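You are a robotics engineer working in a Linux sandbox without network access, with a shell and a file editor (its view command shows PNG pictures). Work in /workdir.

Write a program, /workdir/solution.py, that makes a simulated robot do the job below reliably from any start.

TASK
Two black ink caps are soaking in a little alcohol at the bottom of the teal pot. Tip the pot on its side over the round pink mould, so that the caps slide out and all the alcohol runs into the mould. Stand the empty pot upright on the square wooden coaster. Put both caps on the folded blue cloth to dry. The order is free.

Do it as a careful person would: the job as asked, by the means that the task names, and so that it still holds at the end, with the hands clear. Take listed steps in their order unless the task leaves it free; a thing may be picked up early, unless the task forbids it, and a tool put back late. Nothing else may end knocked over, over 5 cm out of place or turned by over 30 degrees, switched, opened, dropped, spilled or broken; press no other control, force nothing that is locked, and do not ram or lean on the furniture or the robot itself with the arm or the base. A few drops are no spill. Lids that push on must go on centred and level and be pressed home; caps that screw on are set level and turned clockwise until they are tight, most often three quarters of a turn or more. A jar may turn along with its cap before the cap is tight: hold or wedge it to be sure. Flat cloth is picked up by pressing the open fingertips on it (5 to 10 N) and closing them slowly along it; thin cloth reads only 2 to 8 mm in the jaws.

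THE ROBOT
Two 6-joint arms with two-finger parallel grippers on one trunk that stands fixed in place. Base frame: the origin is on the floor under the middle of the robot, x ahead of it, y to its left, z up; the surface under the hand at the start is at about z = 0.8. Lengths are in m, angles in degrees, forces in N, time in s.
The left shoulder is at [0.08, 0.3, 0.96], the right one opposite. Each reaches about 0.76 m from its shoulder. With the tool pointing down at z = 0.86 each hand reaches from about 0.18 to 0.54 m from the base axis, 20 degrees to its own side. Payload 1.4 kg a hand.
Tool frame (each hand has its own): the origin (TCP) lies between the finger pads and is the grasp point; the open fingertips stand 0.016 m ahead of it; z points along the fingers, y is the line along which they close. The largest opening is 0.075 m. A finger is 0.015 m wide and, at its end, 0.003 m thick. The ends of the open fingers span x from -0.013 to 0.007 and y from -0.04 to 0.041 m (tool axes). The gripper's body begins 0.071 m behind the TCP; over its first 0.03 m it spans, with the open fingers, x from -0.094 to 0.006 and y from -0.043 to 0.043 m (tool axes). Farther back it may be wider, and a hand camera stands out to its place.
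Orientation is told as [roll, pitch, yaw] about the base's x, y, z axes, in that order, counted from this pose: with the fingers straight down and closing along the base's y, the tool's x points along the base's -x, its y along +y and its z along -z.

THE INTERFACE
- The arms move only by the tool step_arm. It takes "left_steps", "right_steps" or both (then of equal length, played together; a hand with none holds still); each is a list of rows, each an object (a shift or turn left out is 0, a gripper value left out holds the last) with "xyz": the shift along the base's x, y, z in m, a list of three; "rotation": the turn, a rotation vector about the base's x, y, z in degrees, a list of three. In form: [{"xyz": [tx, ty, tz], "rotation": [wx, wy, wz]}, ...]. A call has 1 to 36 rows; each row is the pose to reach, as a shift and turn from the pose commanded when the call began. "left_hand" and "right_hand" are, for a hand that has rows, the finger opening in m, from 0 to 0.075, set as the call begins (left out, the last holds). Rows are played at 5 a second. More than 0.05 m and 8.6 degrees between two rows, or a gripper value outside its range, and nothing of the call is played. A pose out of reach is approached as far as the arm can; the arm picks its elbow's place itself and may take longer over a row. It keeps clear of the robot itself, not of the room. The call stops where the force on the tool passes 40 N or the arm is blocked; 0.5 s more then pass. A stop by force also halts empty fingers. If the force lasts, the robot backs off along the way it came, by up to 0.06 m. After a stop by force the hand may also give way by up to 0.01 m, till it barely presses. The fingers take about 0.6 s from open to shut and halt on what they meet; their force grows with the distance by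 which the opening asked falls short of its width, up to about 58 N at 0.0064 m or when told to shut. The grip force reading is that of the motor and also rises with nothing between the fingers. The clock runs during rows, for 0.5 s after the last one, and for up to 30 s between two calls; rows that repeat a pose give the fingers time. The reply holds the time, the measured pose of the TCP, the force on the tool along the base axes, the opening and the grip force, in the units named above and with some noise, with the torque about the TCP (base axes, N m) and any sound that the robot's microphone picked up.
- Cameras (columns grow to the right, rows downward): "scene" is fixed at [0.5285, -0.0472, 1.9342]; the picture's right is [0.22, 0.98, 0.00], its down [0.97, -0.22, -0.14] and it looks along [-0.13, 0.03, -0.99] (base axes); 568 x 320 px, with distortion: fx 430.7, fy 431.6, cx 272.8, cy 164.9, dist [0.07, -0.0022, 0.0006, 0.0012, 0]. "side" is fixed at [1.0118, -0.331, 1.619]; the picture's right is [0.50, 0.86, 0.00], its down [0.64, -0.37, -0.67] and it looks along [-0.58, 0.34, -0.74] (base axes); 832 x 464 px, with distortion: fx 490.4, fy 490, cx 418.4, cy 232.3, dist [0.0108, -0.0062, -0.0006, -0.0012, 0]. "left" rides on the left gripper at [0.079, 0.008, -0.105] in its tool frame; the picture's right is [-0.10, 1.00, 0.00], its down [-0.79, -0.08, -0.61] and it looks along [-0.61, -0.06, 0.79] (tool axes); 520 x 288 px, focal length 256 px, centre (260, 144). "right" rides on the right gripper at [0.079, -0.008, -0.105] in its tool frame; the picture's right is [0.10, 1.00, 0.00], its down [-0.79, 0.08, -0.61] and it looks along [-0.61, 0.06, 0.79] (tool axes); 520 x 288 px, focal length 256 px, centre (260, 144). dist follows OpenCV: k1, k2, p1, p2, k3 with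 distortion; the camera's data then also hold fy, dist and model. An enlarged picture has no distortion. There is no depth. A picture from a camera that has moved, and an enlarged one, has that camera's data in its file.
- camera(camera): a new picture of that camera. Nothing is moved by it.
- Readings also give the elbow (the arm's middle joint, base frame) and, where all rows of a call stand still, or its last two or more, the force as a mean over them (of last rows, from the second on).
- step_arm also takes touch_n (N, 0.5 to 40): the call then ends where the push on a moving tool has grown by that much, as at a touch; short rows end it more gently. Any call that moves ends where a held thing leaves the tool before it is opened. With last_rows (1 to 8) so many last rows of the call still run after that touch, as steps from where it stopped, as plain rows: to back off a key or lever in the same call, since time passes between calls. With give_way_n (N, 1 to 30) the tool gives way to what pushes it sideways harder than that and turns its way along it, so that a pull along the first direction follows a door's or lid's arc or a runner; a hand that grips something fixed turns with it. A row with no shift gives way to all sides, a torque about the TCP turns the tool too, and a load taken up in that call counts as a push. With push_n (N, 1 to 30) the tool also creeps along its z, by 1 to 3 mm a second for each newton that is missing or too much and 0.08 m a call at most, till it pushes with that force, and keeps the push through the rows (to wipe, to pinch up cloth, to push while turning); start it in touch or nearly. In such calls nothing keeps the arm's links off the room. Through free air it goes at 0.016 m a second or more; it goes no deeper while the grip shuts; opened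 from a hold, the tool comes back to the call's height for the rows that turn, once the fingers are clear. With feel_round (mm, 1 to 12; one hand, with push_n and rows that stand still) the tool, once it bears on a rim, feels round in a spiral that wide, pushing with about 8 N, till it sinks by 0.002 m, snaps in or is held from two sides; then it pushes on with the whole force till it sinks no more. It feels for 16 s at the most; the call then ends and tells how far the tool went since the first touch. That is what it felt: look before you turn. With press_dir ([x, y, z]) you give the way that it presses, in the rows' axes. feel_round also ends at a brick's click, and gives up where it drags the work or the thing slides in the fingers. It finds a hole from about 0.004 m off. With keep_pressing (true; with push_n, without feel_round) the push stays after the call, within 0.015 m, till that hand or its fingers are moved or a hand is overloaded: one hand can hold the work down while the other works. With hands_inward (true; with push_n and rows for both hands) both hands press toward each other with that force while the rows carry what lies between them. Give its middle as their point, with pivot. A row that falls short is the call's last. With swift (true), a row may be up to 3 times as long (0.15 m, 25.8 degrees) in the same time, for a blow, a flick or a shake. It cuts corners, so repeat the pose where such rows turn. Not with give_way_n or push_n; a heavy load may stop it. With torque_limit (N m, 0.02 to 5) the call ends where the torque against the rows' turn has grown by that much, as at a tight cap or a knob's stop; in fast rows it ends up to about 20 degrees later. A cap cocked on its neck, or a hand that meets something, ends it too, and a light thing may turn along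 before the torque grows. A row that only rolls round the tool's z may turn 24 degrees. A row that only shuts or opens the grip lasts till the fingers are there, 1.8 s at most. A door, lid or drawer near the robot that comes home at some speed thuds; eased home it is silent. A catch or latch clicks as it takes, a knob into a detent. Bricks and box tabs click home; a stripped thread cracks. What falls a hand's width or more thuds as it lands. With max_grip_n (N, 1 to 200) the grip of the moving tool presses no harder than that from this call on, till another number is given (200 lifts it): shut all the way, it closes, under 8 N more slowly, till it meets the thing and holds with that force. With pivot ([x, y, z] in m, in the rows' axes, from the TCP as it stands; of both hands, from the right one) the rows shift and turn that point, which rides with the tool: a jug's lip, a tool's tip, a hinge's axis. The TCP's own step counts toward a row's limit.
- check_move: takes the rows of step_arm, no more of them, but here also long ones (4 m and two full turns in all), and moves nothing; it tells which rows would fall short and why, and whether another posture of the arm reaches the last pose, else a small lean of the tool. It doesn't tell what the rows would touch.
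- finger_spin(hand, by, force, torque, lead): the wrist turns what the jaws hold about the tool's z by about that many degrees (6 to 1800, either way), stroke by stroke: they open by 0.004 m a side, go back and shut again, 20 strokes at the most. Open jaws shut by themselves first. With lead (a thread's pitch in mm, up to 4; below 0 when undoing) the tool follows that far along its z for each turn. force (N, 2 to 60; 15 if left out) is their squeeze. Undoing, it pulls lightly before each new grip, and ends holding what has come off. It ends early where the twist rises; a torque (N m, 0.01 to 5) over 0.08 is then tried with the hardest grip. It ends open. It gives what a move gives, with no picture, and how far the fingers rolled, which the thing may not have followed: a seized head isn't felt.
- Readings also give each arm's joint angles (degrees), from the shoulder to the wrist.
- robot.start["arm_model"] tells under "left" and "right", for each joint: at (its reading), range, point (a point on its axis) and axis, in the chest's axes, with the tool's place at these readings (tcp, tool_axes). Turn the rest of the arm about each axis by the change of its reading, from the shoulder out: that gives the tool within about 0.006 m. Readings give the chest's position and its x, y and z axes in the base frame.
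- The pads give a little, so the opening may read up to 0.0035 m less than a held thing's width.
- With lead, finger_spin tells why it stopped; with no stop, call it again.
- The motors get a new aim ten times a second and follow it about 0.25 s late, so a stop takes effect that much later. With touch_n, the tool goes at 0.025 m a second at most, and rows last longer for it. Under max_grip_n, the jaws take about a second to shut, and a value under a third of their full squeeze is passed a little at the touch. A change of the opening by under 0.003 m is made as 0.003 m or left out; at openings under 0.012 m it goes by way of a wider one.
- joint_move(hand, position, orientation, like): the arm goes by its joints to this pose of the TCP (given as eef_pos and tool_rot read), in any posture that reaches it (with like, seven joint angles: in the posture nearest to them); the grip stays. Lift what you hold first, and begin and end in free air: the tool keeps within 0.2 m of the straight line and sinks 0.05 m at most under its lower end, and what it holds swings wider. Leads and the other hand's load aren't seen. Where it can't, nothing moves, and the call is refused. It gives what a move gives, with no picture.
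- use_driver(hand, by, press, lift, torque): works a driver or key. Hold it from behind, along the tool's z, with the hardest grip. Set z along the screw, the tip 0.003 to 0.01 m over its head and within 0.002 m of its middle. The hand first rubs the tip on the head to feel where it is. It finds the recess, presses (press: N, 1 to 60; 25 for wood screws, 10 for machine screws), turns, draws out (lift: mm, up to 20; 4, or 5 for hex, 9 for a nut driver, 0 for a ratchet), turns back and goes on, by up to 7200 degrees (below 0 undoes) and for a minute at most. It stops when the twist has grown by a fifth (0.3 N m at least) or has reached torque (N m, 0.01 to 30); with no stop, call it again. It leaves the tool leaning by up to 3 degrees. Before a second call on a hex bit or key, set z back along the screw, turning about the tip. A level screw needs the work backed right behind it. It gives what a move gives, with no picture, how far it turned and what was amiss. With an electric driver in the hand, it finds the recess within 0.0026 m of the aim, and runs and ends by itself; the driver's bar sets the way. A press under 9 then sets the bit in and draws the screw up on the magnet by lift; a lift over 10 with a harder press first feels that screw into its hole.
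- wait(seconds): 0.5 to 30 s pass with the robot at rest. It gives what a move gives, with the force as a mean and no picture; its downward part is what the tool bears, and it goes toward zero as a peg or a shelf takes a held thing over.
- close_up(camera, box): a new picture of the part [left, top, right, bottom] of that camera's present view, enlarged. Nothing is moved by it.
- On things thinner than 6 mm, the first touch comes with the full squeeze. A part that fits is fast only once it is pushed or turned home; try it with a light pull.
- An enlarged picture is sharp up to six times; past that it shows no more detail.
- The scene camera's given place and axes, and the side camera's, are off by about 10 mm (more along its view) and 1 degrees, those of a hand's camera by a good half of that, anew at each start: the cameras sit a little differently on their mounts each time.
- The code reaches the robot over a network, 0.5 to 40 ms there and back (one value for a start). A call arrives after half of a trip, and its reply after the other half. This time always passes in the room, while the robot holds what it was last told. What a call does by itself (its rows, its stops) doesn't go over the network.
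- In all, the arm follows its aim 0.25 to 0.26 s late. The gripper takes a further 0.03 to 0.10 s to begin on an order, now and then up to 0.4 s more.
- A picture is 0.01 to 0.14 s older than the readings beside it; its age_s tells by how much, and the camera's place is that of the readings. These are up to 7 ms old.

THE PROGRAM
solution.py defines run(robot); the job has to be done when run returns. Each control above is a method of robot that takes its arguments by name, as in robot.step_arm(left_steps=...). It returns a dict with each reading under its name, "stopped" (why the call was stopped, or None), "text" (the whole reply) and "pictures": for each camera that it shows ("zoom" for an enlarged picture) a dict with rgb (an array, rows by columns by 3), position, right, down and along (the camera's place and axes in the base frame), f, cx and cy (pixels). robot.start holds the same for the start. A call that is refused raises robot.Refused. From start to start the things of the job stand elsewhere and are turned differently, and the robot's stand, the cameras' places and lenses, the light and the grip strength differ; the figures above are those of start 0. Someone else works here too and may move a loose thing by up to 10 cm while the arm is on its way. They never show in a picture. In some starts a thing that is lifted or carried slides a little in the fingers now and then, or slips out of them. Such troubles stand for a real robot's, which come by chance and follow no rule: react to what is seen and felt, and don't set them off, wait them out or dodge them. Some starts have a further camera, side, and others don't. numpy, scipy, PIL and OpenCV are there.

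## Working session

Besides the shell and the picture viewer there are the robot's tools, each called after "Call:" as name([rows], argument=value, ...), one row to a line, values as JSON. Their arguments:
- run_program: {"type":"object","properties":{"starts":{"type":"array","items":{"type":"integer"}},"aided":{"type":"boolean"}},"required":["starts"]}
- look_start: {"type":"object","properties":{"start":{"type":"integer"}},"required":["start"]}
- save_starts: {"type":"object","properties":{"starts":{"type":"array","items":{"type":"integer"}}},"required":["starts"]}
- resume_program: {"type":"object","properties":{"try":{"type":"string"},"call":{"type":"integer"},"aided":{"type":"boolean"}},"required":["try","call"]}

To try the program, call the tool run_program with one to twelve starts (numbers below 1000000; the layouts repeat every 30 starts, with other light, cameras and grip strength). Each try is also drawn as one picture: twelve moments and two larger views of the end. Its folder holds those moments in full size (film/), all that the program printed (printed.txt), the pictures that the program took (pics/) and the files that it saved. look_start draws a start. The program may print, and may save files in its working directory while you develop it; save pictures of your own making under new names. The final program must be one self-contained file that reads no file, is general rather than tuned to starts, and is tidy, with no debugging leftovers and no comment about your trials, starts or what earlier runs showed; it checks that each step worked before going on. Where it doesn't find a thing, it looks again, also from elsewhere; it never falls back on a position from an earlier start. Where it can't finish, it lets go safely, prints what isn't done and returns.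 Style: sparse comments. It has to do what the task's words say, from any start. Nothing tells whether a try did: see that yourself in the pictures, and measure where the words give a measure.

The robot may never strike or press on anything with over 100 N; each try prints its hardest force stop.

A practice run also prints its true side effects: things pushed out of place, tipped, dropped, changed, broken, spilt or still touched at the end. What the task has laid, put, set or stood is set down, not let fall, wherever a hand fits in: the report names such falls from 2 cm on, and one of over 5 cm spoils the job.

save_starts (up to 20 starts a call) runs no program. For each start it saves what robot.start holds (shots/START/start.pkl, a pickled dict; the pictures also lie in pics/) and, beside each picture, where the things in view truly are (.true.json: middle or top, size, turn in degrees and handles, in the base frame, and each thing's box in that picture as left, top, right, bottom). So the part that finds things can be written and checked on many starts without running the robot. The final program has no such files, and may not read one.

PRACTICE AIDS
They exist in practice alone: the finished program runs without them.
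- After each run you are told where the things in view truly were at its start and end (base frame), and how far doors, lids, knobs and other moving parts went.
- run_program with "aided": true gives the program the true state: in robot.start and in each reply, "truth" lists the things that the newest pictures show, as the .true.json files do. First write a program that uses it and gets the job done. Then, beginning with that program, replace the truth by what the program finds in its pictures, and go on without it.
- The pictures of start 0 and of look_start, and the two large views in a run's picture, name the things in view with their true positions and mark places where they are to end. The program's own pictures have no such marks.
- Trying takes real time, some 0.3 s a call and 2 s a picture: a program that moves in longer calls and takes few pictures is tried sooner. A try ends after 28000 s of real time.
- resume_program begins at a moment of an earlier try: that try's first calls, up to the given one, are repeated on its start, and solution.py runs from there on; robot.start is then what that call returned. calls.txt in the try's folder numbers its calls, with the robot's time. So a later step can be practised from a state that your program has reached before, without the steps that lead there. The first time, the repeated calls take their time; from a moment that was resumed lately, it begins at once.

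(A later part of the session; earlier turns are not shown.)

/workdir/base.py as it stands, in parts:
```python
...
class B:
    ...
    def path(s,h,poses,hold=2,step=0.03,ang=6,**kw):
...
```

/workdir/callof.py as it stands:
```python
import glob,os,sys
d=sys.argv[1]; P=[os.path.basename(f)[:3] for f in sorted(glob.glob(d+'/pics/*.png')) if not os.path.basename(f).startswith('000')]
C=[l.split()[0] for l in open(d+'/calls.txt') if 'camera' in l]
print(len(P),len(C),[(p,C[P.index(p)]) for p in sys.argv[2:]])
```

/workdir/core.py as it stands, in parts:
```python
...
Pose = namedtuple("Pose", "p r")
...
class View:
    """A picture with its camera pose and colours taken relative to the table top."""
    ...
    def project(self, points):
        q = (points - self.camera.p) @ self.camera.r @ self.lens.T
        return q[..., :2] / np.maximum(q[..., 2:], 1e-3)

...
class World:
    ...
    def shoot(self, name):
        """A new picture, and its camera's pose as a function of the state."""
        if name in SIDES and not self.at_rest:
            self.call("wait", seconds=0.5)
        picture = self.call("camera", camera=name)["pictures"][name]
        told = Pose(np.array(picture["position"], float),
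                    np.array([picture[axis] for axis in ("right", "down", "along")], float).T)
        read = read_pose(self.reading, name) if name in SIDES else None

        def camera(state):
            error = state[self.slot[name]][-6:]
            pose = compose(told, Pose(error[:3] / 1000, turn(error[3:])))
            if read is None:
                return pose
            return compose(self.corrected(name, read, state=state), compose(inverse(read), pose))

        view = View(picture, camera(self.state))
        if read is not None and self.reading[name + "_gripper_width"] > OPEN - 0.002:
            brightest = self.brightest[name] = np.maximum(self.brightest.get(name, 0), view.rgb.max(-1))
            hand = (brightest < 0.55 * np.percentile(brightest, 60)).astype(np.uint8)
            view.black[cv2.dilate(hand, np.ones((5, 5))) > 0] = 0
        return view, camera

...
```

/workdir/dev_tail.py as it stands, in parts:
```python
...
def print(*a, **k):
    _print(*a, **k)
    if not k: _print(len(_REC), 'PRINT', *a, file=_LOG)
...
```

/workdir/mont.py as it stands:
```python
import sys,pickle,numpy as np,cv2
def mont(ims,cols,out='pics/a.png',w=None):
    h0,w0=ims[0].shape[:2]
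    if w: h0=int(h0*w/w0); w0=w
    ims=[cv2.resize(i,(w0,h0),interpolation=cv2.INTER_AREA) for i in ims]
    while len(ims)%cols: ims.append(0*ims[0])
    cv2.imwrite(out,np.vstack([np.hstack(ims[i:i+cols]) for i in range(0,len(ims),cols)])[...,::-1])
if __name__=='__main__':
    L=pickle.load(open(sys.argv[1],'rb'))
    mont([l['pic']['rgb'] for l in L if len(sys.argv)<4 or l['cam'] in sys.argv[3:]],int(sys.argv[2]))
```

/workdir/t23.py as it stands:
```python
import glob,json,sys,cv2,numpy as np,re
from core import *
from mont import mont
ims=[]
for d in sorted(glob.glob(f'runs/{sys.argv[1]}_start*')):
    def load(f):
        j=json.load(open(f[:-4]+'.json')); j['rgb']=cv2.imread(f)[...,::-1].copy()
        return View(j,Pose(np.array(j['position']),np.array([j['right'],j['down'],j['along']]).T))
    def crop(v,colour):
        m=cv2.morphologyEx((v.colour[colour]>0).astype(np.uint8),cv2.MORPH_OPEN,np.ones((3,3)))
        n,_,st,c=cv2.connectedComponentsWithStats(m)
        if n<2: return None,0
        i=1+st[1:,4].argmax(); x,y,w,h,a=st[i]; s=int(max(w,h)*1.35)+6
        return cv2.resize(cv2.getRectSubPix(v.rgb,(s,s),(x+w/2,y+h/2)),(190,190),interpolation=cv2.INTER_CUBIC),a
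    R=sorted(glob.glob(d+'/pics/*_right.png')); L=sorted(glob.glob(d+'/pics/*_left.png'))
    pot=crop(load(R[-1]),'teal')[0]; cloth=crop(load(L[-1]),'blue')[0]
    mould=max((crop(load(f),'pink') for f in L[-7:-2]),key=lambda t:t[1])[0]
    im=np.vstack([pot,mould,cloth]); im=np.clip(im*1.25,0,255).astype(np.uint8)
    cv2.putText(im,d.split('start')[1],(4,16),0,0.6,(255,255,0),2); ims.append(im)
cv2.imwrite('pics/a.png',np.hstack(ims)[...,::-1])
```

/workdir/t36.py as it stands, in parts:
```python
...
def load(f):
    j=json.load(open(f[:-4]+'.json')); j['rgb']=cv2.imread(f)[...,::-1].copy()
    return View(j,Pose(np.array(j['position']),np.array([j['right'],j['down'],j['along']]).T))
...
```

Call:
run_program(starts=[220,221,222,223,224,225,226,227,228,229])

```text
start 220: the program ran to its end; ended at 694 s after 440 calls; force stops 0; side effects: none; picture: runs/057_start220/film.png
truly, at the start (base frame, m): tool pot middle [0.43, -0.1, 0.837], turned -90.0 degrees; coaster mould middle [0.414, 0.043, 0.807], turned -176.0 degrees; wooden coaster middle [0.436, -0.278, 0.806], turned -41.0 degrees; folded cleaning cloth middle [0.406, 0.297, 0.81], turned -159.0 degrees; ink bottle cap middle [0.43, -0.087, 0.821], turned -90.0 degrees; mixing cup middle [0.565, 0.32, 0.833], turned -94.0 degrees; ink bottle cap middle [0.565, -0.396, 0.873], turned -86.0 degrees; white ink bottle middle [0.565, -0.396, 0.843], turned -86.0 degrees; mixing cup middle [0.575, 0.405, 0.833], turned -108.0 degrees; ink bottle cap middle [0.561, -0.451, 0.873], turned -71.0 degrees; teal ink bottle middle [0.561, -0.451, 0.843], turned -71.0 degrees; ink bottle cap middle [0.561, -0.508, 0.873], turned -70.0 degrees; blue ink bottle middle [0.561, -0.508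, 0.843], turned -70.0 degrees; red ink bottle middle [0.647, -0.423, 0.843], turned -89.0 degrees; ink bottle cap middle [0.646, -0.479, 0.873], turned -69.0 degrees; orange ink bottle middle [0.646, -0.479, 0.843], turned -69.0 degrees
truly, at the end (base frame, m): tool pot middle [0.44, -0.277, 0.849], turned -94.0 degrees; coaster mould middle [0.413, 0.043, 0.807], turned -177.0 degrees; wooden coaster middle [0.436, -0.278, 0.806], turned -41.0 degrees; ink bottle cap middle [0.413, 0.263, 0.829], turned 43.0 degrees; folded cleaning cloth middle [0.406, 0.297, 0.81], turned -159.0 degrees; ink bottle cap middle [0.408, 0.318, 0.829], turned 175.0 degrees; ink bottle cap middle [0.561, -0.451, 0.873], turned -71.0 degrees; ink bottle cap middle [0.561, -0.508, 0.873], turned -70.0 degrees; mixing cup middle [0.575, 0.405, 0.833], turned -108.0 degrees; ink bottle cap middle [0.565, -0.396, 0.873], turned -86.0 degrees; teal ink bottle middle [0.561, -0.451, 0.843], turned -71.0 degrees; mixing cup middle [0.565, 0.32, 0.833], turned -94.0 degrees; blue ink bottle middle [0.561, -0.508, 0.843], turned -70.0 degrees; ink bottle cap middle [0.563, -0.569, 0.873], turned -89.0 degrees; white ink bottle middle [0.565, -0.396, 0.843], turned -86.0 degrees; sponge middle [0.57, 0.56, 0.816]
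truly, parts that move: drive socket turns from 0 (shut) to 360 (open) degrees: 0 at the start, 0 to 0 on the way, 0 at the end; turner switch turns from -12 (shut) to 12 (open) degrees: -12 at the start, -12 to -12 on the way, -12 at the end
Setback: stopped in row 5 (right hand): the held thing left the tool; the commanded pose is now the measured one.
Setback: the right arm fell short.
Setback: the right arm fell short.
Done.

start 221: the program ran to its end; ended at 422 s after 252 calls; force stops 0; side effects: none; picture: runs/057_start221/film.png
truly, at the start (base frame, m): tool pot middle [0.48, -0.05, 0.837], turned -90.0 degrees; coaster mould middle [0.41, 0.111, 0.807], turned 32.0 degrees; wooden coaster middle [0.417, -0.174, 0.806], turned -110.0 degrees; ink bottle cap middle [0.48, -0.063, 0.821], turned -90.0 degrees; folded cleaning cloth middle [0.426, 0.317, 0.81], turned -168.0 degrees; ink bottle cap middle [0.48, -0.037, 0.821], turned -90.0 degrees; ink bottle cap middle [0.615, -0.346, 0.873], turned -86.0 degrees; white ink bottle middle [0.615, -0.346, 0.843], turned -86.0 degrees; ink bottle cap middle [0.611, -0.401, 0.873], turned -71.0 degrees; mixing cup middle [0.615, 0.37, 0.833], turned -94.0 degrees; teal ink bottle middle [0.611, -0.401, 0.843], turned -71.0 degrees; ink bottle cap middle [0.611, -0.458, 0.873], turned -70.0 degrees; blue ink bottle middle [0.611, -0.458, 0.843], turned -70.0 degrees; mixing cup middle [0.625, 0.455, 0.833], turned -108.0 degrees; ink bottle cap middle [0.613, -0.519, 0.873], turned -89.0 degrees; purple ink bottle middle [0.613, -0.519, 0.843], turned -89.0 degrees
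truly, at the end (base frame, m): tool pot middle [0.42, -0.171, 0.849], turned -68.0 degrees; coaster mould middle [0.406, 0.112, 0.807], turned 31.0 degrees; wooden coaster middle [0.417, -0.174, 0.806], turned -110.0 degrees; ink bottle cap middle [0.41, 0.282, 0.829], turned 164.0 degrees; folded cleaning cloth middle [0.426, 0.317, 0.81], turned -168.0 degrees; ink bottle cap middle [0.42, 0.338, 0.829], turned 29.0 degrees; ink bottle cap middle [0.611, -0.458, 0.873], turned -70.0 degrees; ink bottle cap middle [0.611, -0.401, 0.873], turned -71.0 degrees; ink bottle cap middle [0.613, -0.519, 0.873], turned -89.0 degrees; blue ink bottle middle [0.611, -0.458, 0.843], turned -70.0 degrees; ink bottle cap middle [0.615, -0.346, 0.873], turned -86.0 degrees; teal ink bottle middle [0.611, -0.401, 0.843], turned -71.0 degrees; purple ink bottle middle [0.613, -0.519, 0.843], turned -89.0 degrees; ink bottle cap middle [0.612, -0.576, 0.873], turned -106.0 degrees; mixing cup middle [0.625, 0.455, 0.833], turned -108.0 degrees; mixing cup middle [0.615, 0.37, 0.833], turned -94.0 degrees
truly, parts that move: drive socket turns from 0 (shut) to 360 (open) degrees: 0 at the start, 0 to 0 on the way, 0 at the end; turner switch turns from -12 (shut) to 12 (open) degrees: -12 at the start, -12 to -12 on the way, -12 at the end
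Done.

start 222: the program ran to its end; ended at 500 s after 295 calls; force stops 0; side effects: none; picture: runs/057_start222/film.png
truly, at the start (base frame, m): tool pot middle [0.53, -0.05, 0.837], turned -90.0 degrees; coaster mould middle [0.556, 0.093, 0.807], turned -8.0 degrees; wooden coaster middle [0.52, -0.182, 0.806], turned -86.0 degrees; ink bottle cap middle [0.53, -0.063, 0.821], turned -90.0 degrees; folded cleaning cloth middle [0.477, 0.307, 0.81], turned 162.0 degrees; ink bottle cap middle [0.53, -0.037, 0.821], turned -90.0 degrees; ink bottle cap middle [0.665, -0.346, 0.873], turned -86.0 degrees; white ink bottle middle [0.665, -0.346, 0.843], turned -86.0 degrees; ink bottle cap middle [0.661, -0.401, 0.873], turned -71.0 degrees; mixing cup middle [0.665, 0.37, 0.833], turned -94.0 degrees; teal ink bottle middle [0.661, -0.401, 0.843], turned -71.0 degrees; ink bottle cap middle [0.661, -0.458, 0.873], turned -70.0 degrees; blue ink bottle middle [0.661, -0.458, 0.843], turned -70.0 degrees; mixing cup middle [0.675, 0.455, 0.833], turned -108.0 degrees; ink bottle cap middle [0.663, -0.519, 0.873], turned -89.0 degrees; purple ink bottle middle [0.663, -0.519, 0.843], turned -89.0 degrees
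truly, at the end (base frame, m): tool pot middle [0.524, -0.181, 0.849], turned -103.0 degrees; coaster mould middle [0.556, 0.093, 0.807], turned -8.0 degrees; wooden coaster middle [0.52, -0.182, 0.806], turned -86.0 degrees; ink bottle cap middle [0.473, 0.323, 0.829], turned 64.0 degrees; folded cleaning cloth middle [0.477, 0.307, 0.81], turned 162.0 degrees; ink bottle cap middle [0.498, 0.271, 0.829], turned -133.0 degrees; ink bottle cap middle [0.661, -0.458, 0.873], turned -70.0 degrees; ink bottle cap middle [0.661, -0.401, 0.873], turned -71.0 degrees; mixing cup middle [0.665, 0.37, 0.833], turned -94.0 degrees; mixing cup middle [0.675, 0.455, 0.833], turned -108.0 degrees; ink bottle cap middle [0.663, -0.519, 0.873], turned -89.0 degrees; blue ink bottle middle [0.661, -0.458, 0.843], turned -70.0 degrees; teal ink bottle middle [0.661, -0.401, 0.843], turned -71.0 degrees; ink bottle cap middle [0.665, -0.346, 0.873], turned -86.0 degrees; ink bottle cap middle [0.662, -0.576, 0.873], turned -106.0 degrees; purple ink bottle middle [0.663, -0.519, 0.843], turned -89.0 degrees
truly, parts that move: drive socket turns from 0 (shut) to 360 (open) degrees: 0 at the start, 0 to 0 on the way, 0 at the end; turner switch turns from -12 (shut) to 12 (open) degrees: -12 at the start, -12 to -12 on the way, -12 at the end
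Done.

start 223: the program ran to its end; ended at 458 s after 270 calls; force stops 0; side effects: none; picture: runs/057_start223/film.png
truly, at the start (base frame, m): tool pot middle [0.53, -0.1, 0.837], turned -90.0 degrees; coaster mould middle [0.526, 0.003, 0.807], turned 90.0 degrees; wooden coaster middle [0.505, -0.306, 0.806], turned -37.0 degrees; folded cleaning cloth middle [0.444, 0.228, 0.81], turned -113.0 degrees; ink bottle cap middle [0.53, -0.087, 0.821], turned -90.0 degrees; mixing cup middle [0.665, 0.32, 0.833], turned -94.0 degrees; ink bottle cap middle [0.665, -0.396, 0.873], turned -86.0 degrees; white ink bottle middle [0.665, -0.396, 0.843], turned -86.0 degrees; ink bottle cap middle [0.661, -0.451, 0.873], turned -71.0 degrees; mixing cup middle [0.675, 0.405, 0.833], turned -108.0 degrees; teal ink bottle middle [0.661, -0.451, 0.843], turned -71.0 degrees; ink bottle cap middle [0.661, -0.508, 0.873], turned -70.0 degrees; blue ink bottle middle [0.661, -0.508, 0.843], turned -70.0 degrees; red ink bottle middle [0.747, -0.423, 0.843], turned -89.0 degrees; ink bottle cap middle [0.663, -0.569, 0.873], turned -89.0 degrees; purple ink bottle middle [0.663, -0.569, 0.843], turned -89.0 degrees
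truly, at the end (base frame, m): tool pot middle [0.508, -0.304, 0.849], turned -113.0 degrees; coaster mould middle [0.526, 0.003, 0.807], turned 90.0 degrees; wooden coaster middle [0.505, -0.306, 0.806], turned -37.0 degrees; ink bottle cap middle [0.453, 0.197, 0.837], turned -90.0 degrees; folded cleaning cloth middle [0.444, 0.228, 0.81], turned -113.0 degrees; ink bottle cap middle [0.429, 0.25, 0.829], turned -129.0 degrees; ink bottle cap middle [0.661, -0.451, 0.873], turned -71.0 degrees; ink bottle cap middle [0.661, -0.508, 0.873], turned -70.0 degrees; ink bottle cap middle [0.665, -0.396, 0.873], turned -86.0 degrees; teal ink bottle middle [0.661, -0.451, 0.843], turned -71.0 degrees; blue ink bottle middle [0.661, -0.508, 0.843], turned -70.0 degrees; white ink bottle middle [0.665, -0.396, 0.843], turned -86.0 degrees; ink bottle cap middle [0.663, -0.569, 0.873], turned -89.0 degrees; purple ink bottle middle [0.663, -0.569, 0.843], turned -89.0 degrees; mixing cup middle [0.675, 0.405, 0.833], turned -108.0 degrees; ink bottle cap middle [0.662, -0.626, 0.873], turned -106.0 degrees
truly, parts that move: drive socket turns from 0 (shut) to 360 (open) degrees: 0 at the start, 0 to 0 on the way, 0 at the end; turner switch turns from -12 (shut) to 12 (open) degrees: -12 at the start, -12 to -12 on the way, -12 at the end
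Done.

start 224: the program ran to its end; ended at 483 s after 296 calls; force stops 0; side effects: none; picture: runs/057_start224/film.png
truly, at the start (base frame, m): tool pot middle [0.48, -0.05, 0.837], turned -90.0 degrees; coaster mould middle [0.46, 0.089, 0.807], turned -178.0 degrees; wooden coaster middle [0.48, -0.283, 0.806], turned 81.0 degrees; ink bottle cap middle [0.48, -0.063, 0.821], turned -90.0 degrees; folded cleaning cloth middle [0.433, 0.317, 0.81], turned -67.0 degrees; ink bottle cap middle [0.48, -0.037, 0.821], turned -90.0 degrees; ink bottle cap middle [0.615, -0.346, 0.873], turned -86.0 degrees; white ink bottle middle [0.615, -0.346, 0.843], turned -86.0 degrees; mixing cup middle [0.615, 0.37, 0.833], turned -94.0 degrees; ink bottle cap middle [0.611, -0.401, 0.873], turned -71.0 degrees; teal ink bottle middle [0.611, -0.401, 0.843], turned -71.0 degrees; ink bottle cap middle [0.611, -0.458, 0.873], turned -70.0 degrees; blue ink bottle middle [0.611, -0.458, 0.843], turned -70.0 degrees; mixing cup middle [0.625, 0.455, 0.833], turned -108.0 degrees; ink bottle cap middle [0.613, -0.519, 0.873], turned -89.0 degrees; red ink bottle middle [0.697, -0.373, 0.843], turned -89.0 degrees
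truly, at the end (base frame, m): tool pot middle [0.486, -0.275, 0.849], turned -120.0 degrees; coaster mould middle [0.46, 0.088, 0.807], turned -178.0 degrees; wooden coaster middle [0.48, -0.283, 0.806], turned 81.0 degrees; ink bottle cap middle [0.429, 0.338, 0.837], turned -161.0 degrees; folded cleaning cloth middle [0.433, 0.317, 0.81], turned -68.0 degrees; ink bottle cap middle [0.431, 0.28, 0.829], turned 50.0 degrees; ink bottle cap middle [0.611, -0.458, 0.873], turned -70.0 degrees; ink bottle cap middle [0.611, -0.401, 0.873], turned -71.0 degrees; ink bottle cap middle [0.613, -0.519, 0.873], turned -89.0 degrees; blue ink bottle middle [0.611, -0.458, 0.843], turned -70.0 degrees; ink bottle cap middle [0.615, -0.346, 0.873], turned -86.0 degrees; teal ink bottle middle [0.611, -0.401, 0.843], turned -71.0 degrees; purple ink bottle middle [0.613, -0.519, 0.843], turned -89.0 degrees; ink bottle cap middle [0.612, -0.576, 0.873], turned -106.0 degrees; white ink bottle middle [0.615, -0.346, 0.843], turned -86.0 degrees; pink ink bottle middle [0.612, -0.576, 0.843], turned -106.0 degrees
truly, parts that move: drive socket turns from 0 (shut) to 360 (open) degrees: 0 at the start, 0 to 0 on the way, 0 at the end; turner switch turns from -12 (shut) to 12 (open) degrees: -12 at the start, -12 to -12 on the way, -12 at the end
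Done.

start 225: the program ran to its end; ended at 430 s after 257 calls; force stops 0; side effects: none; picture: runs/057_start225/film.png
truly, at the start (base frame, m): tool pot middle [0.53, -0.05, 0.837], turned -90.0 degrees; coaster mould middle [0.433, 0.079, 0.807], turned 86.0 degrees; wooden coaster middle [0.495, -0.264, 0.806], turned 165.0 degrees; folded cleaning cloth middle [0.429, 0.283, 0.81], turned -90.0 degrees; ink bottle cap middle [0.53, -0.037, 0.821], turned -90.0 degrees; ink bottle cap middle [0.665, -0.346, 0.873], turned -86.0 degrees; white ink bottle middle [0.665, -0.346, 0.843], turned -86.0 degrees; mixing cup middle [0.665, 0.37, 0.833], turned -94.0 degrees; ink bottle cap middle [0.661, -0.401, 0.873], turned -71.0 degrees; teal ink bottle middle [0.661, -0.401, 0.843], turned -71.0 degrees; ink bottle cap middle [0.661, -0.458, 0.873], turned -70.0 degrees; mixing cup middle [0.675, 0.455, 0.833], turned -108.0 degrees; red ink bottle middle [0.747, -0.373, 0.843], turned -89.0 degrees; ink bottle cap middle [0.746, -0.429, 0.873], turned -69.0 degrees; orange ink bottle middle [0.746, -0.429, 0.843], turned -69.0 degrees; pink ink bottle middle [0.662, -0.576, 0.843], turned -106.0 degrees
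truly, at the end (base frame, m): tool pot middle [0.499, -0.259, 0.849], turned -115.0 degrees; coaster mould middle [0.433, 0.079, 0.807], turned 86.0 degrees; wooden coaster middle [0.495, -0.264, 0.806], turned 165.0 degrees; ink bottle cap middle [0.432, 0.304, 0.829], turned 70.0 degrees; folded cleaning cloth middle [0.429, 0.283, 0.81], turned -90.0 degrees; ink bottle cap middle [0.425, 0.25, 0.829], turned -158.0 degrees; ink bottle cap middle [0.661, -0.458, 0.873], turned -70.0 degrees; ink bottle cap middle [0.661, -0.401, 0.873], turned -71.0 degrees; ink bottle cap middle [0.663, -0.519, 0.873], turned -89.0 degrees; teal ink bottle middle [0.661, -0.401, 0.843], turned -71.0 degrees; mixing cup middle [0.665, 0.37, 0.833], turned -94.0 degrees; ink bottle cap middle [0.665, -0.346, 0.873], turned -86.0 degrees; mixing cup middle [0.675, 0.455, 0.833], turned -108.0 degrees; ink bottle cap middle [0.662, -0.576, 0.873], turned -106.0 degrees; purple ink bottle middle [0.663, -0.519, 0.843], turned -89.0 degrees; white ink bottle middle [0.665, -0.346, 0.843], turned -86.0 degrees
truly, parts that move: drive socket turns from 0 (shut) to 360 (open) degrees: 0 at the start, 0 to 0 on the way, 0 at the end; turner switch turns from -12 (shut) to 12 (open) degrees: -12 at the start, -12 to -12 on the way, -12 at the end
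Done.

start 226: the program ran to its end; ended at 475 s after 286 calls; force stops 0; side effects: none; picture: runs/057_start226/film.png
truly, at the start (base frame, m): tool pot middle [0.43, 0.0, 0.837], turned -90.0 degrees; coaster mould middle [0.42, 0.144, 0.807], turned -104.0 degrees; wooden coaster middle [0.386, -0.186, 0.806], turned -163.0 degrees; ink bottle cap middle [0.43, -0.013, 0.821], turned -90.0 degrees; folded cleaning cloth middle [0.355, 0.366, 0.81], turned -13.0 degrees; ink bottle cap middle [0.565, -0.296, 0.873], turned -86.0 degrees; ink bottle cap middle [0.561, -0.351, 0.873], turned -71.0 degrees; white ink bottle middle [0.565, -0.296, 0.843], turned -86.0 degrees; teal ink bottle middle [0.561, -0.351, 0.843], turned -71.0 degrees; ink bottle cap middle [0.561, -0.408, 0.873], turned -70.0 degrees; blue ink bottle middle [0.561, -0.408, 0.843], turned -70.0 degrees; mixing cup middle [0.565, 0.42, 0.833], turned -94.0 degrees; ink bottle cap middle [0.563, -0.469, 0.873], turned -89.0 degrees; purple ink bottle middle [0.563, -0.469, 0.843], turned -89.0 degrees; red ink bottle middle [0.647, -0.323, 0.843], turned -89.0 degrees; ink bottle cap middle [0.646, -0.379, 0.873], turned -69.0 degrees
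truly, at the end (base frame, m): tool pot middle [0.397, -0.188, 0.849], turned -79.0 degrees; coaster mould middle [0.42, 0.144, 0.807], turned -103.0 degrees; wooden coaster middle [0.386, -0.186, 0.806], turned -163.0 degrees; ink bottle cap middle [0.355, 0.391, 0.829], turned 126.0 degrees; folded cleaning cloth middle [0.355, 0.366, 0.81], turned -13.0 degrees; ink bottle cap middle [0.369, 0.334, 0.829], turned 88.0 degrees; ink bottle cap middle [0.561, -0.408, 0.873], turned -70.0 degrees; ink bottle cap middle [0.563, -0.469, 0.873], turned -89.0 degrees; ink bottle cap middle [0.562, -0.526, 0.873], turned -106.0 degrees; ink bottle cap middle [0.561, -0.351, 0.873], turned -71.0 degrees; blue ink bottle middle [0.561, -0.408, 0.843], turned -70.0 degrees; purple ink bottle middle [0.563, -0.469, 0.843], turned -89.0 degrees; mixing cup middle [0.565, 0.42, 0.833], turned -94.0 degrees; pink ink bottle middle [0.562, -0.526, 0.843], turned -106.0 degrees; teal ink bottle middle [0.561, -0.351, 0.843], turned -71.0 degrees; mixing cup middle [0.575, 0.505, 0.833], turned -108.0 degrees
truly, parts that move: drive socket turns from 0 (shut) to 360 (open) degrees: 0 at the start, 0 to 0 on the way, 0 at the end; turner switch turns from -12 (shut) to 12 (open) degrees: -12 at the start, -12 to -12 on the way, -12 at the end
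Done.

start 227: the program ran to its end; ended at 476 s after 292 calls; force stops 0; side effects: none; picture: runs/057_start227/film.png
truly, at the start (base frame, m): tool pot middle [0.43, -0.1, 0.837], turned -90.0 degrees; coaster mould middle [0.465, 0.012, 0.807], turned 14.0 degrees; wooden coaster middle [0.374, -0.249, 0.806], turned -78.0 degrees; ink bottle cap middle [0.43, -0.113, 0.821], turned -90.0 degrees; folded cleaning cloth middle [0.345, 0.249, 0.81], turned -170.0 degrees; ink bottle cap middle [0.43, -0.087, 0.821], turned -90.0 degrees; mixing cup middle [0.565, 0.32, 0.833], turned -94.0 degrees; ink bottle cap middle [0.565, -0.396, 0.873], turned -86.0 degrees; white ink bottle middle [0.565, -0.396, 0.843], turned -86.0 degrees; mixing cup middle [0.575, 0.405, 0.833], turned -108.0 degrees; ink bottle cap middle [0.561, -0.451, 0.873], turned -71.0 degrees; teal ink bottle middle [0.561, -0.451, 0.843], turned -71.0 degrees; ink bottle cap middle [0.561, -0.508, 0.873], turned -70.0 degrees; blue ink bottle middle [0.561, -0.508, 0.843], turned -70.0 degrees; red ink bottle middle [0.647, -0.423, 0.843], turned -89.0 degrees; ink bottle cap middle [0.646, -0.479, 0.873], turned -69.0 degrees
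truly, at the end (base frame, m): tool pot middle [0.379, -0.249, 0.849], turned -67.0 degrees; coaster mould middle [0.466, 0.012, 0.807], turned 14.0 degrees; wooden coaster middle [0.374, -0.249, 0.806], turned -78.0 degrees; ink bottle cap middle [0.333, 0.265, 0.829], turned -131.0 degrees; folded cleaning cloth middle [0.345, 0.249, 0.81], turned -170.0 degrees; ink bottle cap middle [0.359, 0.213, 0.829], turned 115.0 degrees; ink bottle cap middle [0.561, -0.451, 0.873], turned -71.0 degrees; ink bottle cap middle [0.561, -0.508, 0.873], turned -70.0 degrees; ink bottle cap middle [0.565, -0.396, 0.873], turned -86.0 degrees; teal ink bottle middle [0.561, -0.451, 0.843], turned -71.0 degrees; blue ink bottle middle [0.561, -0.508, 0.843], turned -70.0 degrees; white ink bottle middle [0.565, -0.396, 0.843], turned -86.0 degrees; ink bottle cap middle [0.563, -0.569, 0.873], turned -89.0 degrees; mixing cup middle [0.575, 0.405, 0.833], turned -108.0 degrees; purple ink bottle middle [0.563, -0.569, 0.843], turned -89.0 degrees; ink bottle cap middle [0.562, -0.626, 0.873], turned -106.0 degrees
truly, parts that move: drive socket turns from 0 (shut) to 360 (open) degrees: 0 at the start, 0 to 0 on the way, 0 at the end; turner switch turns from -12 (shut) to 12 (open) degrees: -12 at the start, -12 to -12 on the way, -12 at the end
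Done.

start 228: the program ran to its end; ended at 434 s after 257 calls; force stops 0; side effects: none; picture: runs/057_start228/film.png
truly, at the start (base frame, m): tool pot middle [0.53, -0.05, 0.837], turned -90.0 degrees; coaster mould middle [0.498, 0.069, 0.807], turned 153.0 degrees; wooden coaster middle [0.486, -0.153, 0.806], turned -174.0 degrees; folded cleaning cloth middle [0.441, 0.356, 0.81], turned -23.0 degrees; ink bottle cap middle [0.665, -0.346, 0.873], turned -86.0 degrees; white ink bottle middle [0.665, -0.346, 0.843], turned -86.0 degrees; mixing cup middle [0.665, 0.37, 0.833], turned -94.0 degrees; ink bottle cap middle [0.661, -0.401, 0.873], turned -71.0 degrees; teal ink bottle middle [0.661, -0.401, 0.843], turned -71.0 degrees; ink bottle cap middle [0.661, -0.458, 0.873], turned -70.0 degrees; blue ink bottle middle [0.661, -0.458, 0.843], turned -70.0 degrees; mixing cup middle [0.675, 0.455, 0.833], turned -108.0 degrees; ink bottle cap middle [0.663, -0.519, 0.873], turned -89.0 degrees; purple ink bottle middle [0.663, -0.519, 0.843], turned -89.0 degrees; red ink bottle middle [0.747, -0.373, 0.843], turned -89.0 degrees; ink bottle cap middle [0.746, -0.429, 0.873], turned -69.0 degrees
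truly, at the end (base frame, m): tool pot middle [0.487, -0.154, 0.849], turned -95.0 degrees; coaster mould middle [0.498, 0.069, 0.807], turned 153.0 degrees; wooden coaster middle [0.486, -0.153, 0.806], turned -174.0 degrees; ink bottle cap middle [0.451, 0.373, 0.829], turned -133.0 degrees; folded cleaning cloth middle [0.441, 0.356, 0.81], turned -23.0 degrees; ink bottle cap middle [0.461, 0.324, 0.829], turned 109.0 degrees; mixing cup middle [0.665, 0.37, 0.833], turned -94.0 degrees; mixing cup middle [0.675, 0.455, 0.833], turned -108.0 degrees; ink bottle cap middle [0.661, -0.458, 0.873], turned -70.0 degrees; ink bottle cap middle [0.661, -0.401, 0.873], turned -71.0 degrees; ink bottle cap middle [0.663, -0.519, 0.873], turned -89.0 degrees; blue ink bottle middle [0.661, -0.458, 0.843], turned -70.0 degrees; teal ink bottle middle [0.661, -0.401, 0.843], turned -71.0 degrees; ink bottle cap middle [0.662, -0.576, 0.873], turned -106.0 degrees; ink bottle cap middle [0.665, -0.346, 0.873], turned -86.0 degrees; purple ink bottle middle [0.663, -0.519, 0.843], turned -89.0 degrees
truly, parts that move: drive socket turns from 0 (shut) to 360 (open) degrees: 0 at the start, 0 to 0 on the way, 0 at the end; turner switch turns from -12 (shut) to 12 (open) degrees: -12 at the start, -12 to -12 on the way, -12 at the end
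Done.

start 229: the program ran to its end; ended at 485 s after 290 calls; force stops 0; side effects: none; picture: runs/057_start229/film.png
truly, at the start (base frame, m): tool pot middle [0.48, 0.0, 0.837], turned -90.0 degrees; coaster mould middle [0.489, 0.12, 0.807], turned 25.0 degrees; wooden coaster middle [0.457, -0.126, 0.806], turned -54.0 degrees; ink bottle cap middle [0.48, -0.013, 0.821], turned -90.0 degrees; folded cleaning cloth middle [0.424, 0.326, 0.81], turned 149.0 degrees; ink bottle cap middle [0.48, 0.013, 0.821], turned -90.0 degrees; ink bottle cap middle [0.615, -0.296, 0.873], turned -86.0 degrees; ink bottle cap middle [0.611, -0.351, 0.873], turned -71.0 degrees; white ink bottle middle [0.615, -0.296, 0.843], turned -86.0 degrees; teal ink bottle middle [0.611, -0.351, 0.843], turned -71.0 degrees; ink bottle cap middle [0.611, -0.408, 0.873], turned -70.0 degrees; blue ink bottle middle [0.611, -0.408, 0.843], turned -70.0 degrees; mixing cup middle [0.615, 0.42, 0.833], turned -94.0 degrees; ink bottle cap middle [0.613, -0.469, 0.873], turned -89.0 degrees; purple ink bottle middle [0.613, -0.469, 0.843], turned -89.0 degrees; red ink bottle middle [0.697, -0.323, 0.843], turned -89.0 degrees
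truly, at the end (base frame, m): tool pot middle [0.46, -0.121, 0.849], turned -102.0 degrees; coaster mould middle [0.489, 0.12, 0.807], turned 25.0 degrees; wooden coaster middle [0.457, -0.126, 0.806], turned -54.0 degrees; ink bottle cap middle [0.421, 0.345, 0.837], turned 51.0 degrees; folded cleaning cloth middle [0.424, 0.326, 0.81], turned 149.0 degrees; ink bottle cap middle [0.431, 0.291, 0.829], turned -10.0 degrees; ink bottle cap middle [0.611, -0.408, 0.873], turned -70.0 degrees; ink bottle cap middle [0.613, -0.469, 0.873], turned -89.0 degrees; ink bottle cap middle [0.612, -0.526, 0.873], turned -106.0 degrees; ink bottle cap middle [0.611, -0.351, 0.873], turned -71.0 degrees; mixing cup middle [0.615, 0.42, 0.833], turned -94.0 degrees; blue ink bottle middle [0.611, -0.408, 0.843], turned -70.0 degrees; purple ink bottle middle [0.613, -0.469, 0.843], turned -89.0 degrees; pink ink bottle middle [0.612, -0.526, 0.843], turned -106.0 degrees; teal ink bottle middle [0.611, -0.351, 0.843], turned -71.0 degrees; mixing cup middle [0.625, 0.505, 0.833], turned -108.0 degrees
truly, parts that move: drive socket turns from 0 (shut) to 360 (open) degrees: 0 at the start, 0 to 0 on the way, 0 at the end; turner switch turns from -12 (shut) to 12 (open) degrees: -12 at the start, -12 to -12 on the way, -12 at the end
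Done.
```

```bash
cd /workdir && python3 t23.py 057 && python3 t27.py 057; python3 - <<'EOF'
import cv2,numpy as np,glob,os
fs=[f for f in sorted(glob.glob('runs/057_start220/pics/*_side.png')) or sorted(glob.glob('runs/057_start220/pics/*_scene.png'))]
print([os.path.basename(f)[:-4] for f in sorted(glob.glob('runs/057_start220/pics/*.png')) if 44<int(os.path.basename(f)[:3])<330 and 'scene' not in f])
a=cv2.imread('pics/a.png'); b=cv2.imread('pics/b.png')
cv2.imwrite('pics/a.png',np.vstack([a[:190],a[380:],cv2.resize(b,(1900,712))[::1]]))
EOF
```

```text
['045_right', '046_right', '050_side', '055_right', '060_right', '065_right', '072_right', '077_right', '089_side', '093_side', '098_right', '104_right', '109_right', '116_right', '120_right', '124_right', '127_right', '131_right', '132_left', '135_side', '142_right', '143_left', '145_side', '150_right', '151_left', '153_side', '163_right', '181_right', '184_right', '187_right', '190_right', '205_side', '210_left', '214_left', '219_left', '227_left', '233_left', '236_left', '239_left', '243_left', '244_right', '246_side', '253_left', '254_right', '256_side', '260_left', '261_right', '263_side', '269_left', '273_left', '277_left', '293_left', '296_left', '299_left', '303_left', '319_side', '323_right', '327_right']
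```

View /workdir/pics/a.png

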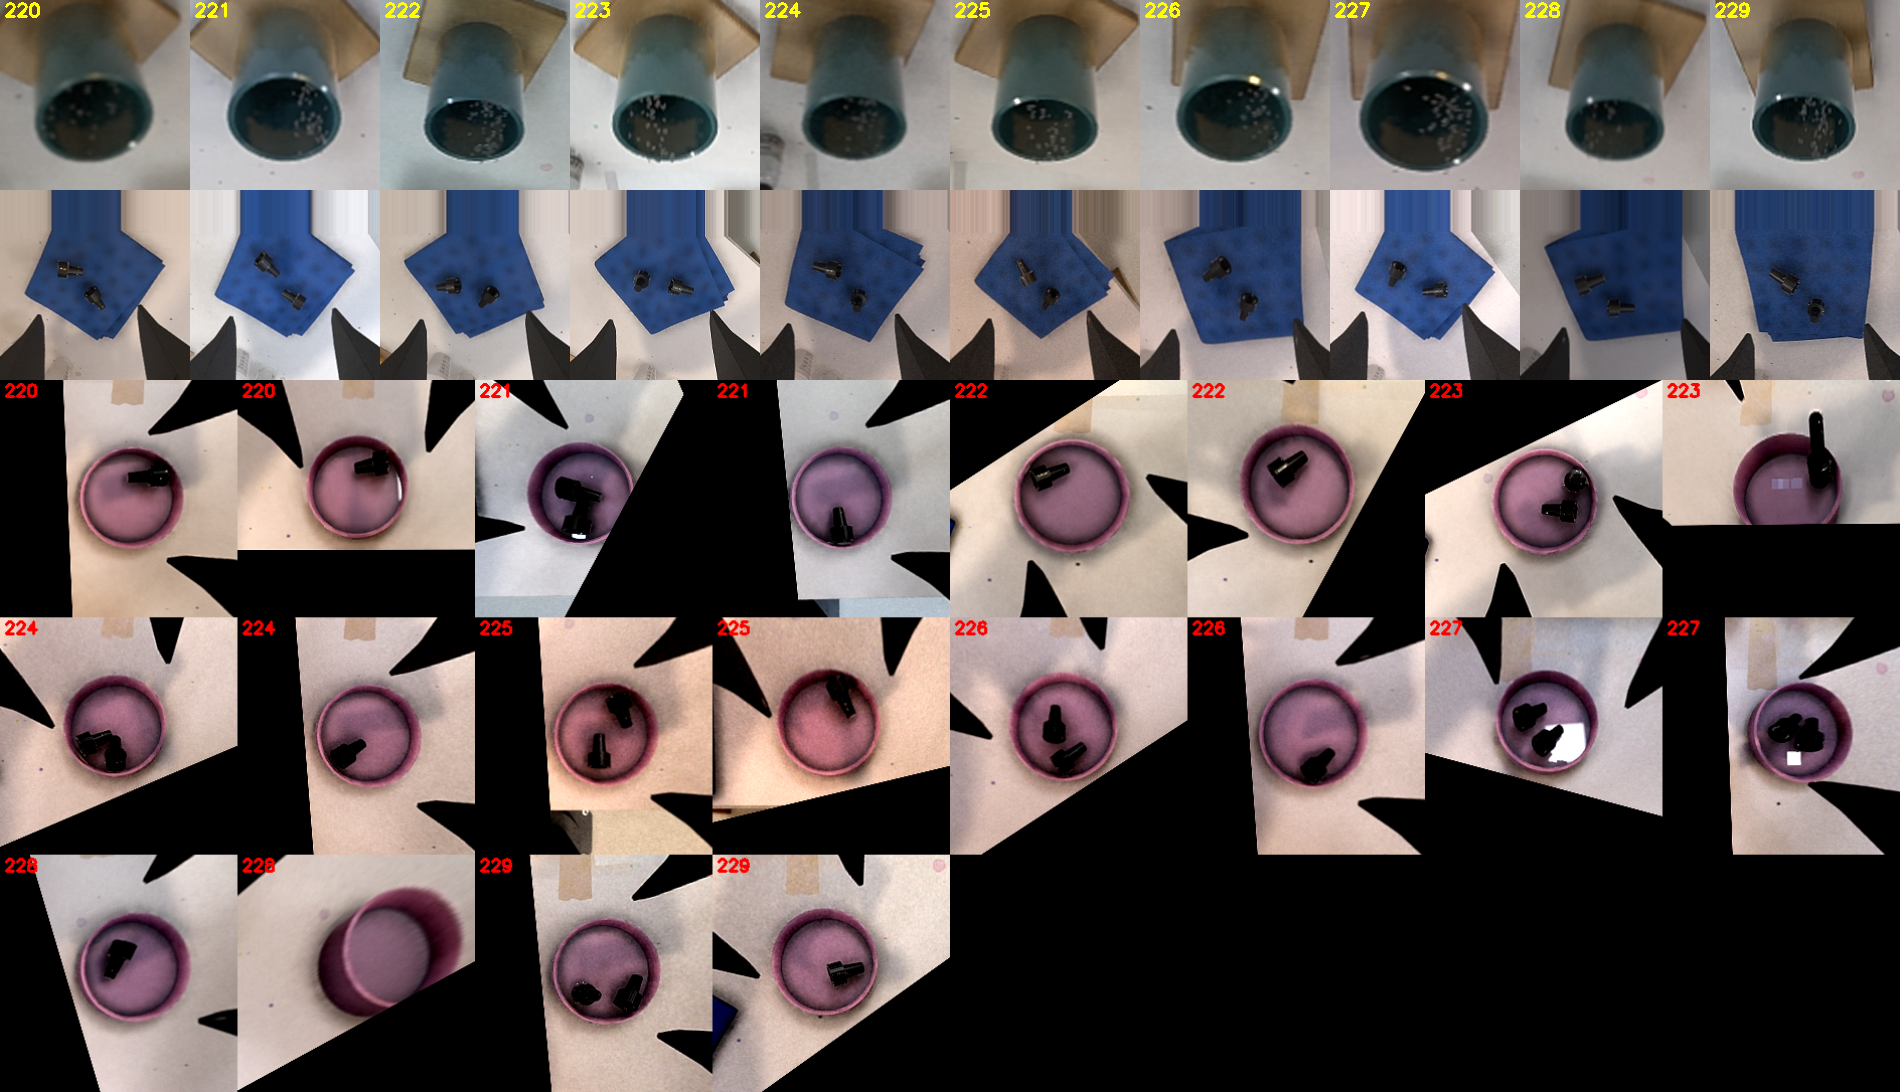

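```bash
cd /workdir && cat src/e_pot.py
```

```text
# ---------------------------------------------------------------- the pot

GRIP_LEAN, GRIP_HEIGHT, POT_FORCE = 63, 0.058, 35
CARRY = 0.012
TILTS = np.array([0, 15, 30, 42, 54, 64, 72, 79, 86, 93, 102, 110, 115, 119, 123, 127.0])
DRY_TILT, FLOW_TILTS, CAPS_TILT, LIP_BEFORE_MIDDLE = 55, (65, 90), 95, 0.018
FRESH_HOLD = Pose(UP * GRIP_HEIGHT, about("y", -GRIP_LEAN) @ DOWN)
POT_POINTS = np.vstack([prism(POT_R, 0, POT_H, 12), prism(POT_R, 0.025, 0.05, 8)])


class PotHand:
    """Takes, tips and stands the pot with one arm."""

    def __init__(self, world, arm, watch):
        self.world, self.arm, self.watch = world, arm, watch
        self.hold, self.tilted = FRESH_HOLD, []

    @property
    def pot(self):
        return compose(self.arm.pose, inverse(self.hold))

    @property
    def points(self):
        return np.vstack([POT_POINTS, apply(self.hold, hand_outline(2 * POT_R))])

    @property
    def slid(self):
        return self.hold.p[2] > POT_H

    def tool(self, pot):
        return compose(pot, self.hold)

    def upright(self, xy, level):
        """The pot's pose at a place, turned to suit the arm and what lies about."""
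        start = shoulder(self.arm.side)
        offsets = np.arange(-60, 61, 4.0)
        r = about("z", np.degrees(np.arctan2(xy[1] - start[1], xy[0] - start[0])) + offsets)
        pots = Pose(np.tile(on_table(xy, level), (len(r), 1)), r)
        tools = self.tool(pots)
        behind = HAND[HAND[:, 2] < -0.08]
        cost = np.square(offsets / 40)
        for back in (0, 0.04, 0.07):
            poses = shifted(tools, -back * r[..., 0])
            cost += self.arm.strain(poses) + penalty(self.world.headroom(poses, behind), 0.01, 0.003)
        return pick(pots, cost.argmin())

    def sight(self):
        """The pose of the standing pot; one that slipped from the fingers may lean on something."""
        world = self.world
        view, seen = world.look(self.arm.hand, ["pot"])
        leaning = find_leaning_pot(view, world.place("pot"))
        if leaning and (not seen or leaning.cover > seen["pot"].cover + 0.15):
            world.put("pot", middle_of("pot", leaning.pose))
            return leaning.pose
        if not seen:
            raise Setback("the pot is not to be seen where it was")
        return Pose(on_table(world.place("pot"), world.level("pot")), np.eye(3))

    def take(self):
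        world, arm = self.world, self.arm
        pot = start = self.upright(world.place("pot"), world.level("pot"))
        ahead = start.r[:, 0]

        def before(back, rise):
            # The hand follows the pot's lean, but not where that would bring the wrist down.
            axis = pot.r[:, 2]
            r = leant(axis - min(axis @ ahead, 0) * ahead) @ start.r
            return Pose(self.tool(pot).p + rise * UP - back * ahead, r @ self.hold.r)

        arm.travel(before(0.085, 0.04))
        for back, rise in ((0.085, 0.025), (0.065, 0.008), (0.04, 0.002)):
            arm.creep(before(back, rise), step=0.02, within=0.003)
            seen = self.sight()
            pot = Pose(seen.p, leant(seen.r[:, 2]) @ start.r)
            if gap(world.place("pot"), start.p) > 0.02:
                raise Setback("the pot is not where it was")
        arm.settle(before(0.04, 0.002), 0.0015)
        arm.creep(before(0, 0), step=0.014)
        if not arm.grip(POT_FORCE, [(0.06, 0.072)]):
            raise Setback("the fingers missed the pot")
        world.lifted.add("pot")
        self.hold = compose(inverse(pot), arm.pose)
        self.check_hold()

    def check_hold(self):
        """See how the pot sits in the fingers now."""
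        view, _ = self.world.shoot(self.arm.hand)
        pot = self.pot
        fit = fit_held_pot(view, pot, self.arm.pose)
        if fit.cover > 0.25:
            self.hold = compose(inverse(fit.pose), self.arm.pose)

    def carry(self, goal, caps_in_mould):
        """Bring the pot over a place, as low as what lies on the way allows."""
        start = self.pot
        start = Pose(start.p, leant(start.r[:, 2]).T @ start.r)
        way = [between(start, goal, share) for share in np.linspace(0, 1, 12)]
        height = max(pot.p[2] - self.world.headroom(pot, self.points, caps_in_mould) for pot in way) + CARRY + 0.004
        way = [Pose(np.r_[pot.p[:2], height], pot.r) for pot in way]
        self.arm.settle(self.tool(way[0]), 0.005, 5)
        for pot in way[4::4] + way[-1:]:
            self.check_hold()
            self.arm.follow([self.tool(pot)], step=0.015, angle=4)
        self.arm.settle(self.tool(way[-1]), 0.004)

    def tipped(self, tilt, heading, spin, caps_in_mould=False):
        """Pot poses with the lip over the mould, as low as pot and hand allow, and the lip's heights."""
        toward = about("z", heading)
        r = toward @ about("y", tilt)
        lip = on_table(self.world.place("mould")) - LIP_BEFORE_MIDDLE * toward[..., 0]
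        pot = Pose(lip - r @ [POT_R, 0, POT_H], r @ about("z", spin))
        height = CARRY - self.world.headroom(pot, self.points, caps_in_mould)
        return shifted(pot, height[..., None] * UP), height

    def plan(self):
        """Heading and spin for each tilt: the smoothest way within reach that keeps the lip low, and its cost."""
        angles = np.arange(-180, 180, 5.0)
        heading, spin = np.meshgrid(angles, angles, indexing="ij")
        moves = list(zip(*grid(range(-2, 3), range(-2, 3))))
        total, choices, last = 0, [], None
        for tilt in TILTS:
            pot, height = self.tipped(tilt, heading, spin)
            tool = self.tool(pot)
            joints = self.arm.joints(tool)
            if last is not None:
                options = [np.roll(total, m, (0, 1)) + np.square((joints - np.roll(last, m, (0, 1))) / 20).sum(-1)
                           + 0.03 * np.dot(m, m) for m in moves]
                choices.append(np.argmin(options, 0))
                total = np.min(options, 0)
            # The way back runs higher, and the elbow has to stay bent on it too.
            back = self.arm.joints(shifted(tool, 0.035 * UP))
            total = total + self.arm.strain(tool) + 0.3 * penalty(slack(back), 10, 3) + penalty(back[..., 2], 39, 4)
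            total += (tilt > 75) * np.square(height / 0.02)
            last = joints
        i = np.array(np.unravel_index(total.argmin(), total.shape))
        way = [angles[i]]
        for choice in choices[::-1]:
            i = (i - moves[choice[tuple(i)]]) % len(angles)
            way.append(angles[i])
        way = np.unwrap(way[::-1], period=360, axis=0)
        way[1:-1] = (way[:-2] + 2 * way[1:-1] + way[2:]) / 4
        return np.column_stack([TILTS, way]), total.min()

    def pour(self, caps_in_mould):
        """Tip the pot out and right it again; False if mould or pot shifted before anything could run."""
        world, arm = self.world, self.arm
        planned = world.place("mould")
        steps = self.plan()[0]
        self.carry(self.tipped(*steps[0])[0], caps_in_mould)
        # No halt while the alcohol runs: a slow trickle can creep back along the pot's wall.
        halts = np.flatnonzero((TILTS < FLOW_TILTS[0]) | (TILTS > FLOW_TILTS[1]))
        for last, k in zip(np.r_[-1, halts], halts):
            step, dry = steps[k], TILTS[k] < DRY_TILT
            way = [self.tool(self.tipped(*stage, caps_in_mould)[0]) for stage in steps[last + 1:k + 1]]
            arm.follow(way, step=0.008, angle=4 if TILTS[k] < CAPS_TILT else 1.5)
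            self.tilted = steps[:k + 1]
            if k % 2 == 0:
                self.check_hold()
            if dry and k % 2 == 0:
                self.watch("mould")
                if self.slid or gap(world.place("mould"), planned) > 0.015:
                    self.right(planned)
                    return False
            arm.settle(self.tool(self.tipped(*step, caps_in_mould)[0]), 0.004, 2)
        world.call("wait", seconds=2)
        arm.creep(self.tool(shifted(self.tipped(*steps[-1], True)[0], 0.01 * UP)), within=0.005)
        world.call("wait", seconds=1)
        self.right(planned)
        return True

    def right(self, around):
        """Go back through the tilts, clear of caps that stand in the mould."""
        offset = np.r_[around - self.world.place("mould"), 0.008]
        while len(self.tilted):
            steps, self.tilted = self.tilted[:-4:-1], self.tilted[:-3]
            self.arm.follow([self.tool(shifted(self.tipped(*step, True)[0], offset)) for step in steps], 0.015, 5)

    def stand(self, xy, level):
        """Set the pot down at the place that it hangs over, and draw the hand back."""
        arm = self.arm
        self.check_hold()
        pot = self.upright(xy, level)
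        arm.creep(self.tool(shifted(pot, 0.005 * UP)), step=0.008)
        for _ in range(5):
            height = self.pot.p[2]
            arm.follow([self.tool(shifted(pot, -0.004 * UP))], step=0.003)
            if self.pot.p[2] > height - 0.001 and height < pot.p[2] + 0.007:
                return self.let_go()
        raise Setback("the pot does not come to stand")

    def let_go(self):
        arm = self.arm
        if "pot" in self.world.lifted:
            self.world.put("pot", self.pot.p)
        arm.fingers(OPEN)
        self.world.lifted.discard("pot")
        self.hold, self.tilted = FRESH_HOLD, []
        back = -unit(arm.pose.r[:, 2] * [1, 1, 0])
        # Where there is no room behind, the open fingers can as well leave upward.
        with suppress(Setback):
            arm.creep(shifted(arm.pose, 0.06 * back + 0.025 * UP), step=0.022, within=0.01)
```

```bash
cd /workdir && python3 - <<'EOF'
import cv2,numpy as np,json
from core import *
d='runs/057_start220/pics/'
ims=[]
for n in ('050','089','093','135','145','153','205','246','256','263','319'):
    j=json.load(open(d+n+'_side.json')); j['rgb']=cv2.imread(d+n+'_side.png')
    v=View(j,Pose(np.array(j['position']),np.array([j['right'],j['down'],j['along']]).T))
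    c=v.project(np.array([0.40,-0.03,0.86])); k=1.5; S=300
    im=cv2.warpAffine(v.rgb,np.array([[k,0,S/2-k*c[0]],[0,k,S/2-k*c[1]]]),(S,S))
    ims.append(cv2.putText(im,n,(5,20),0,0.6,(0,255,255),2))
im=cv2.imread(d+'163_right.png'); ims.append(cv2.copyMakeBorder(cv2.resize(im,(300,166)),67,67,0,0,0))
cv2.imwrite('pics/c.png',np.vstack([np.hstack(ims[:6]),np.hstack(ims[6:])]))
EOF
python3 callof.py runs/057_start220 077 098 120 150 163 181 205; python3 callof.py runs/057_start220 077 >/dev/null; awk '$1>=128 && $1<=172' runs/057_start220/calls.txt | awk '{printf "%s:%s:%s ", $1,$2,substr($4,1,3)}'
```

```text
119 119 [('077', '62'), ('098', '79'), ('120', '99'), ('150', '127'), ('163', '139'), ('181', '155'), ('205', '177')]
128:229.2:cam 129:229.4:cam 130:229.6:cam 131:231.5:ste 132:232.6:ste 133:234.2:ste 134:237.1:ste 135:238.3:ste 136:239.4:ste 137:241.6:ste 138:242.6:wai 139:242.7:cam 140:245.4:ste 141:246.5:ste 142:248.2:ste 143:249.8:wai 144:252.1:ste 145:254.7:ste 146:257.5:ste 147:258.6:ste 148:260.1:wai 149:265.3:ste 150:266.3:ste 151:267.3:ste 152:268.3:ste 153:269.2:ste 154:270.2:wai 155:270.3:cam 156:273.1:ste 157:274.2:wai 158:274.2:cam 159:277.0:ste 160:278.1:wai 161:278.1:cam 162:280.5:ste 163:281.6:wai 164:281.6:cam 165:283.0:ste 166:284.5:ste 167:285.9:ste 168:287.2:ste 169:289.0:ste 170:290.5:ste 171:292.9:ste 172:294.9:ste 
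```

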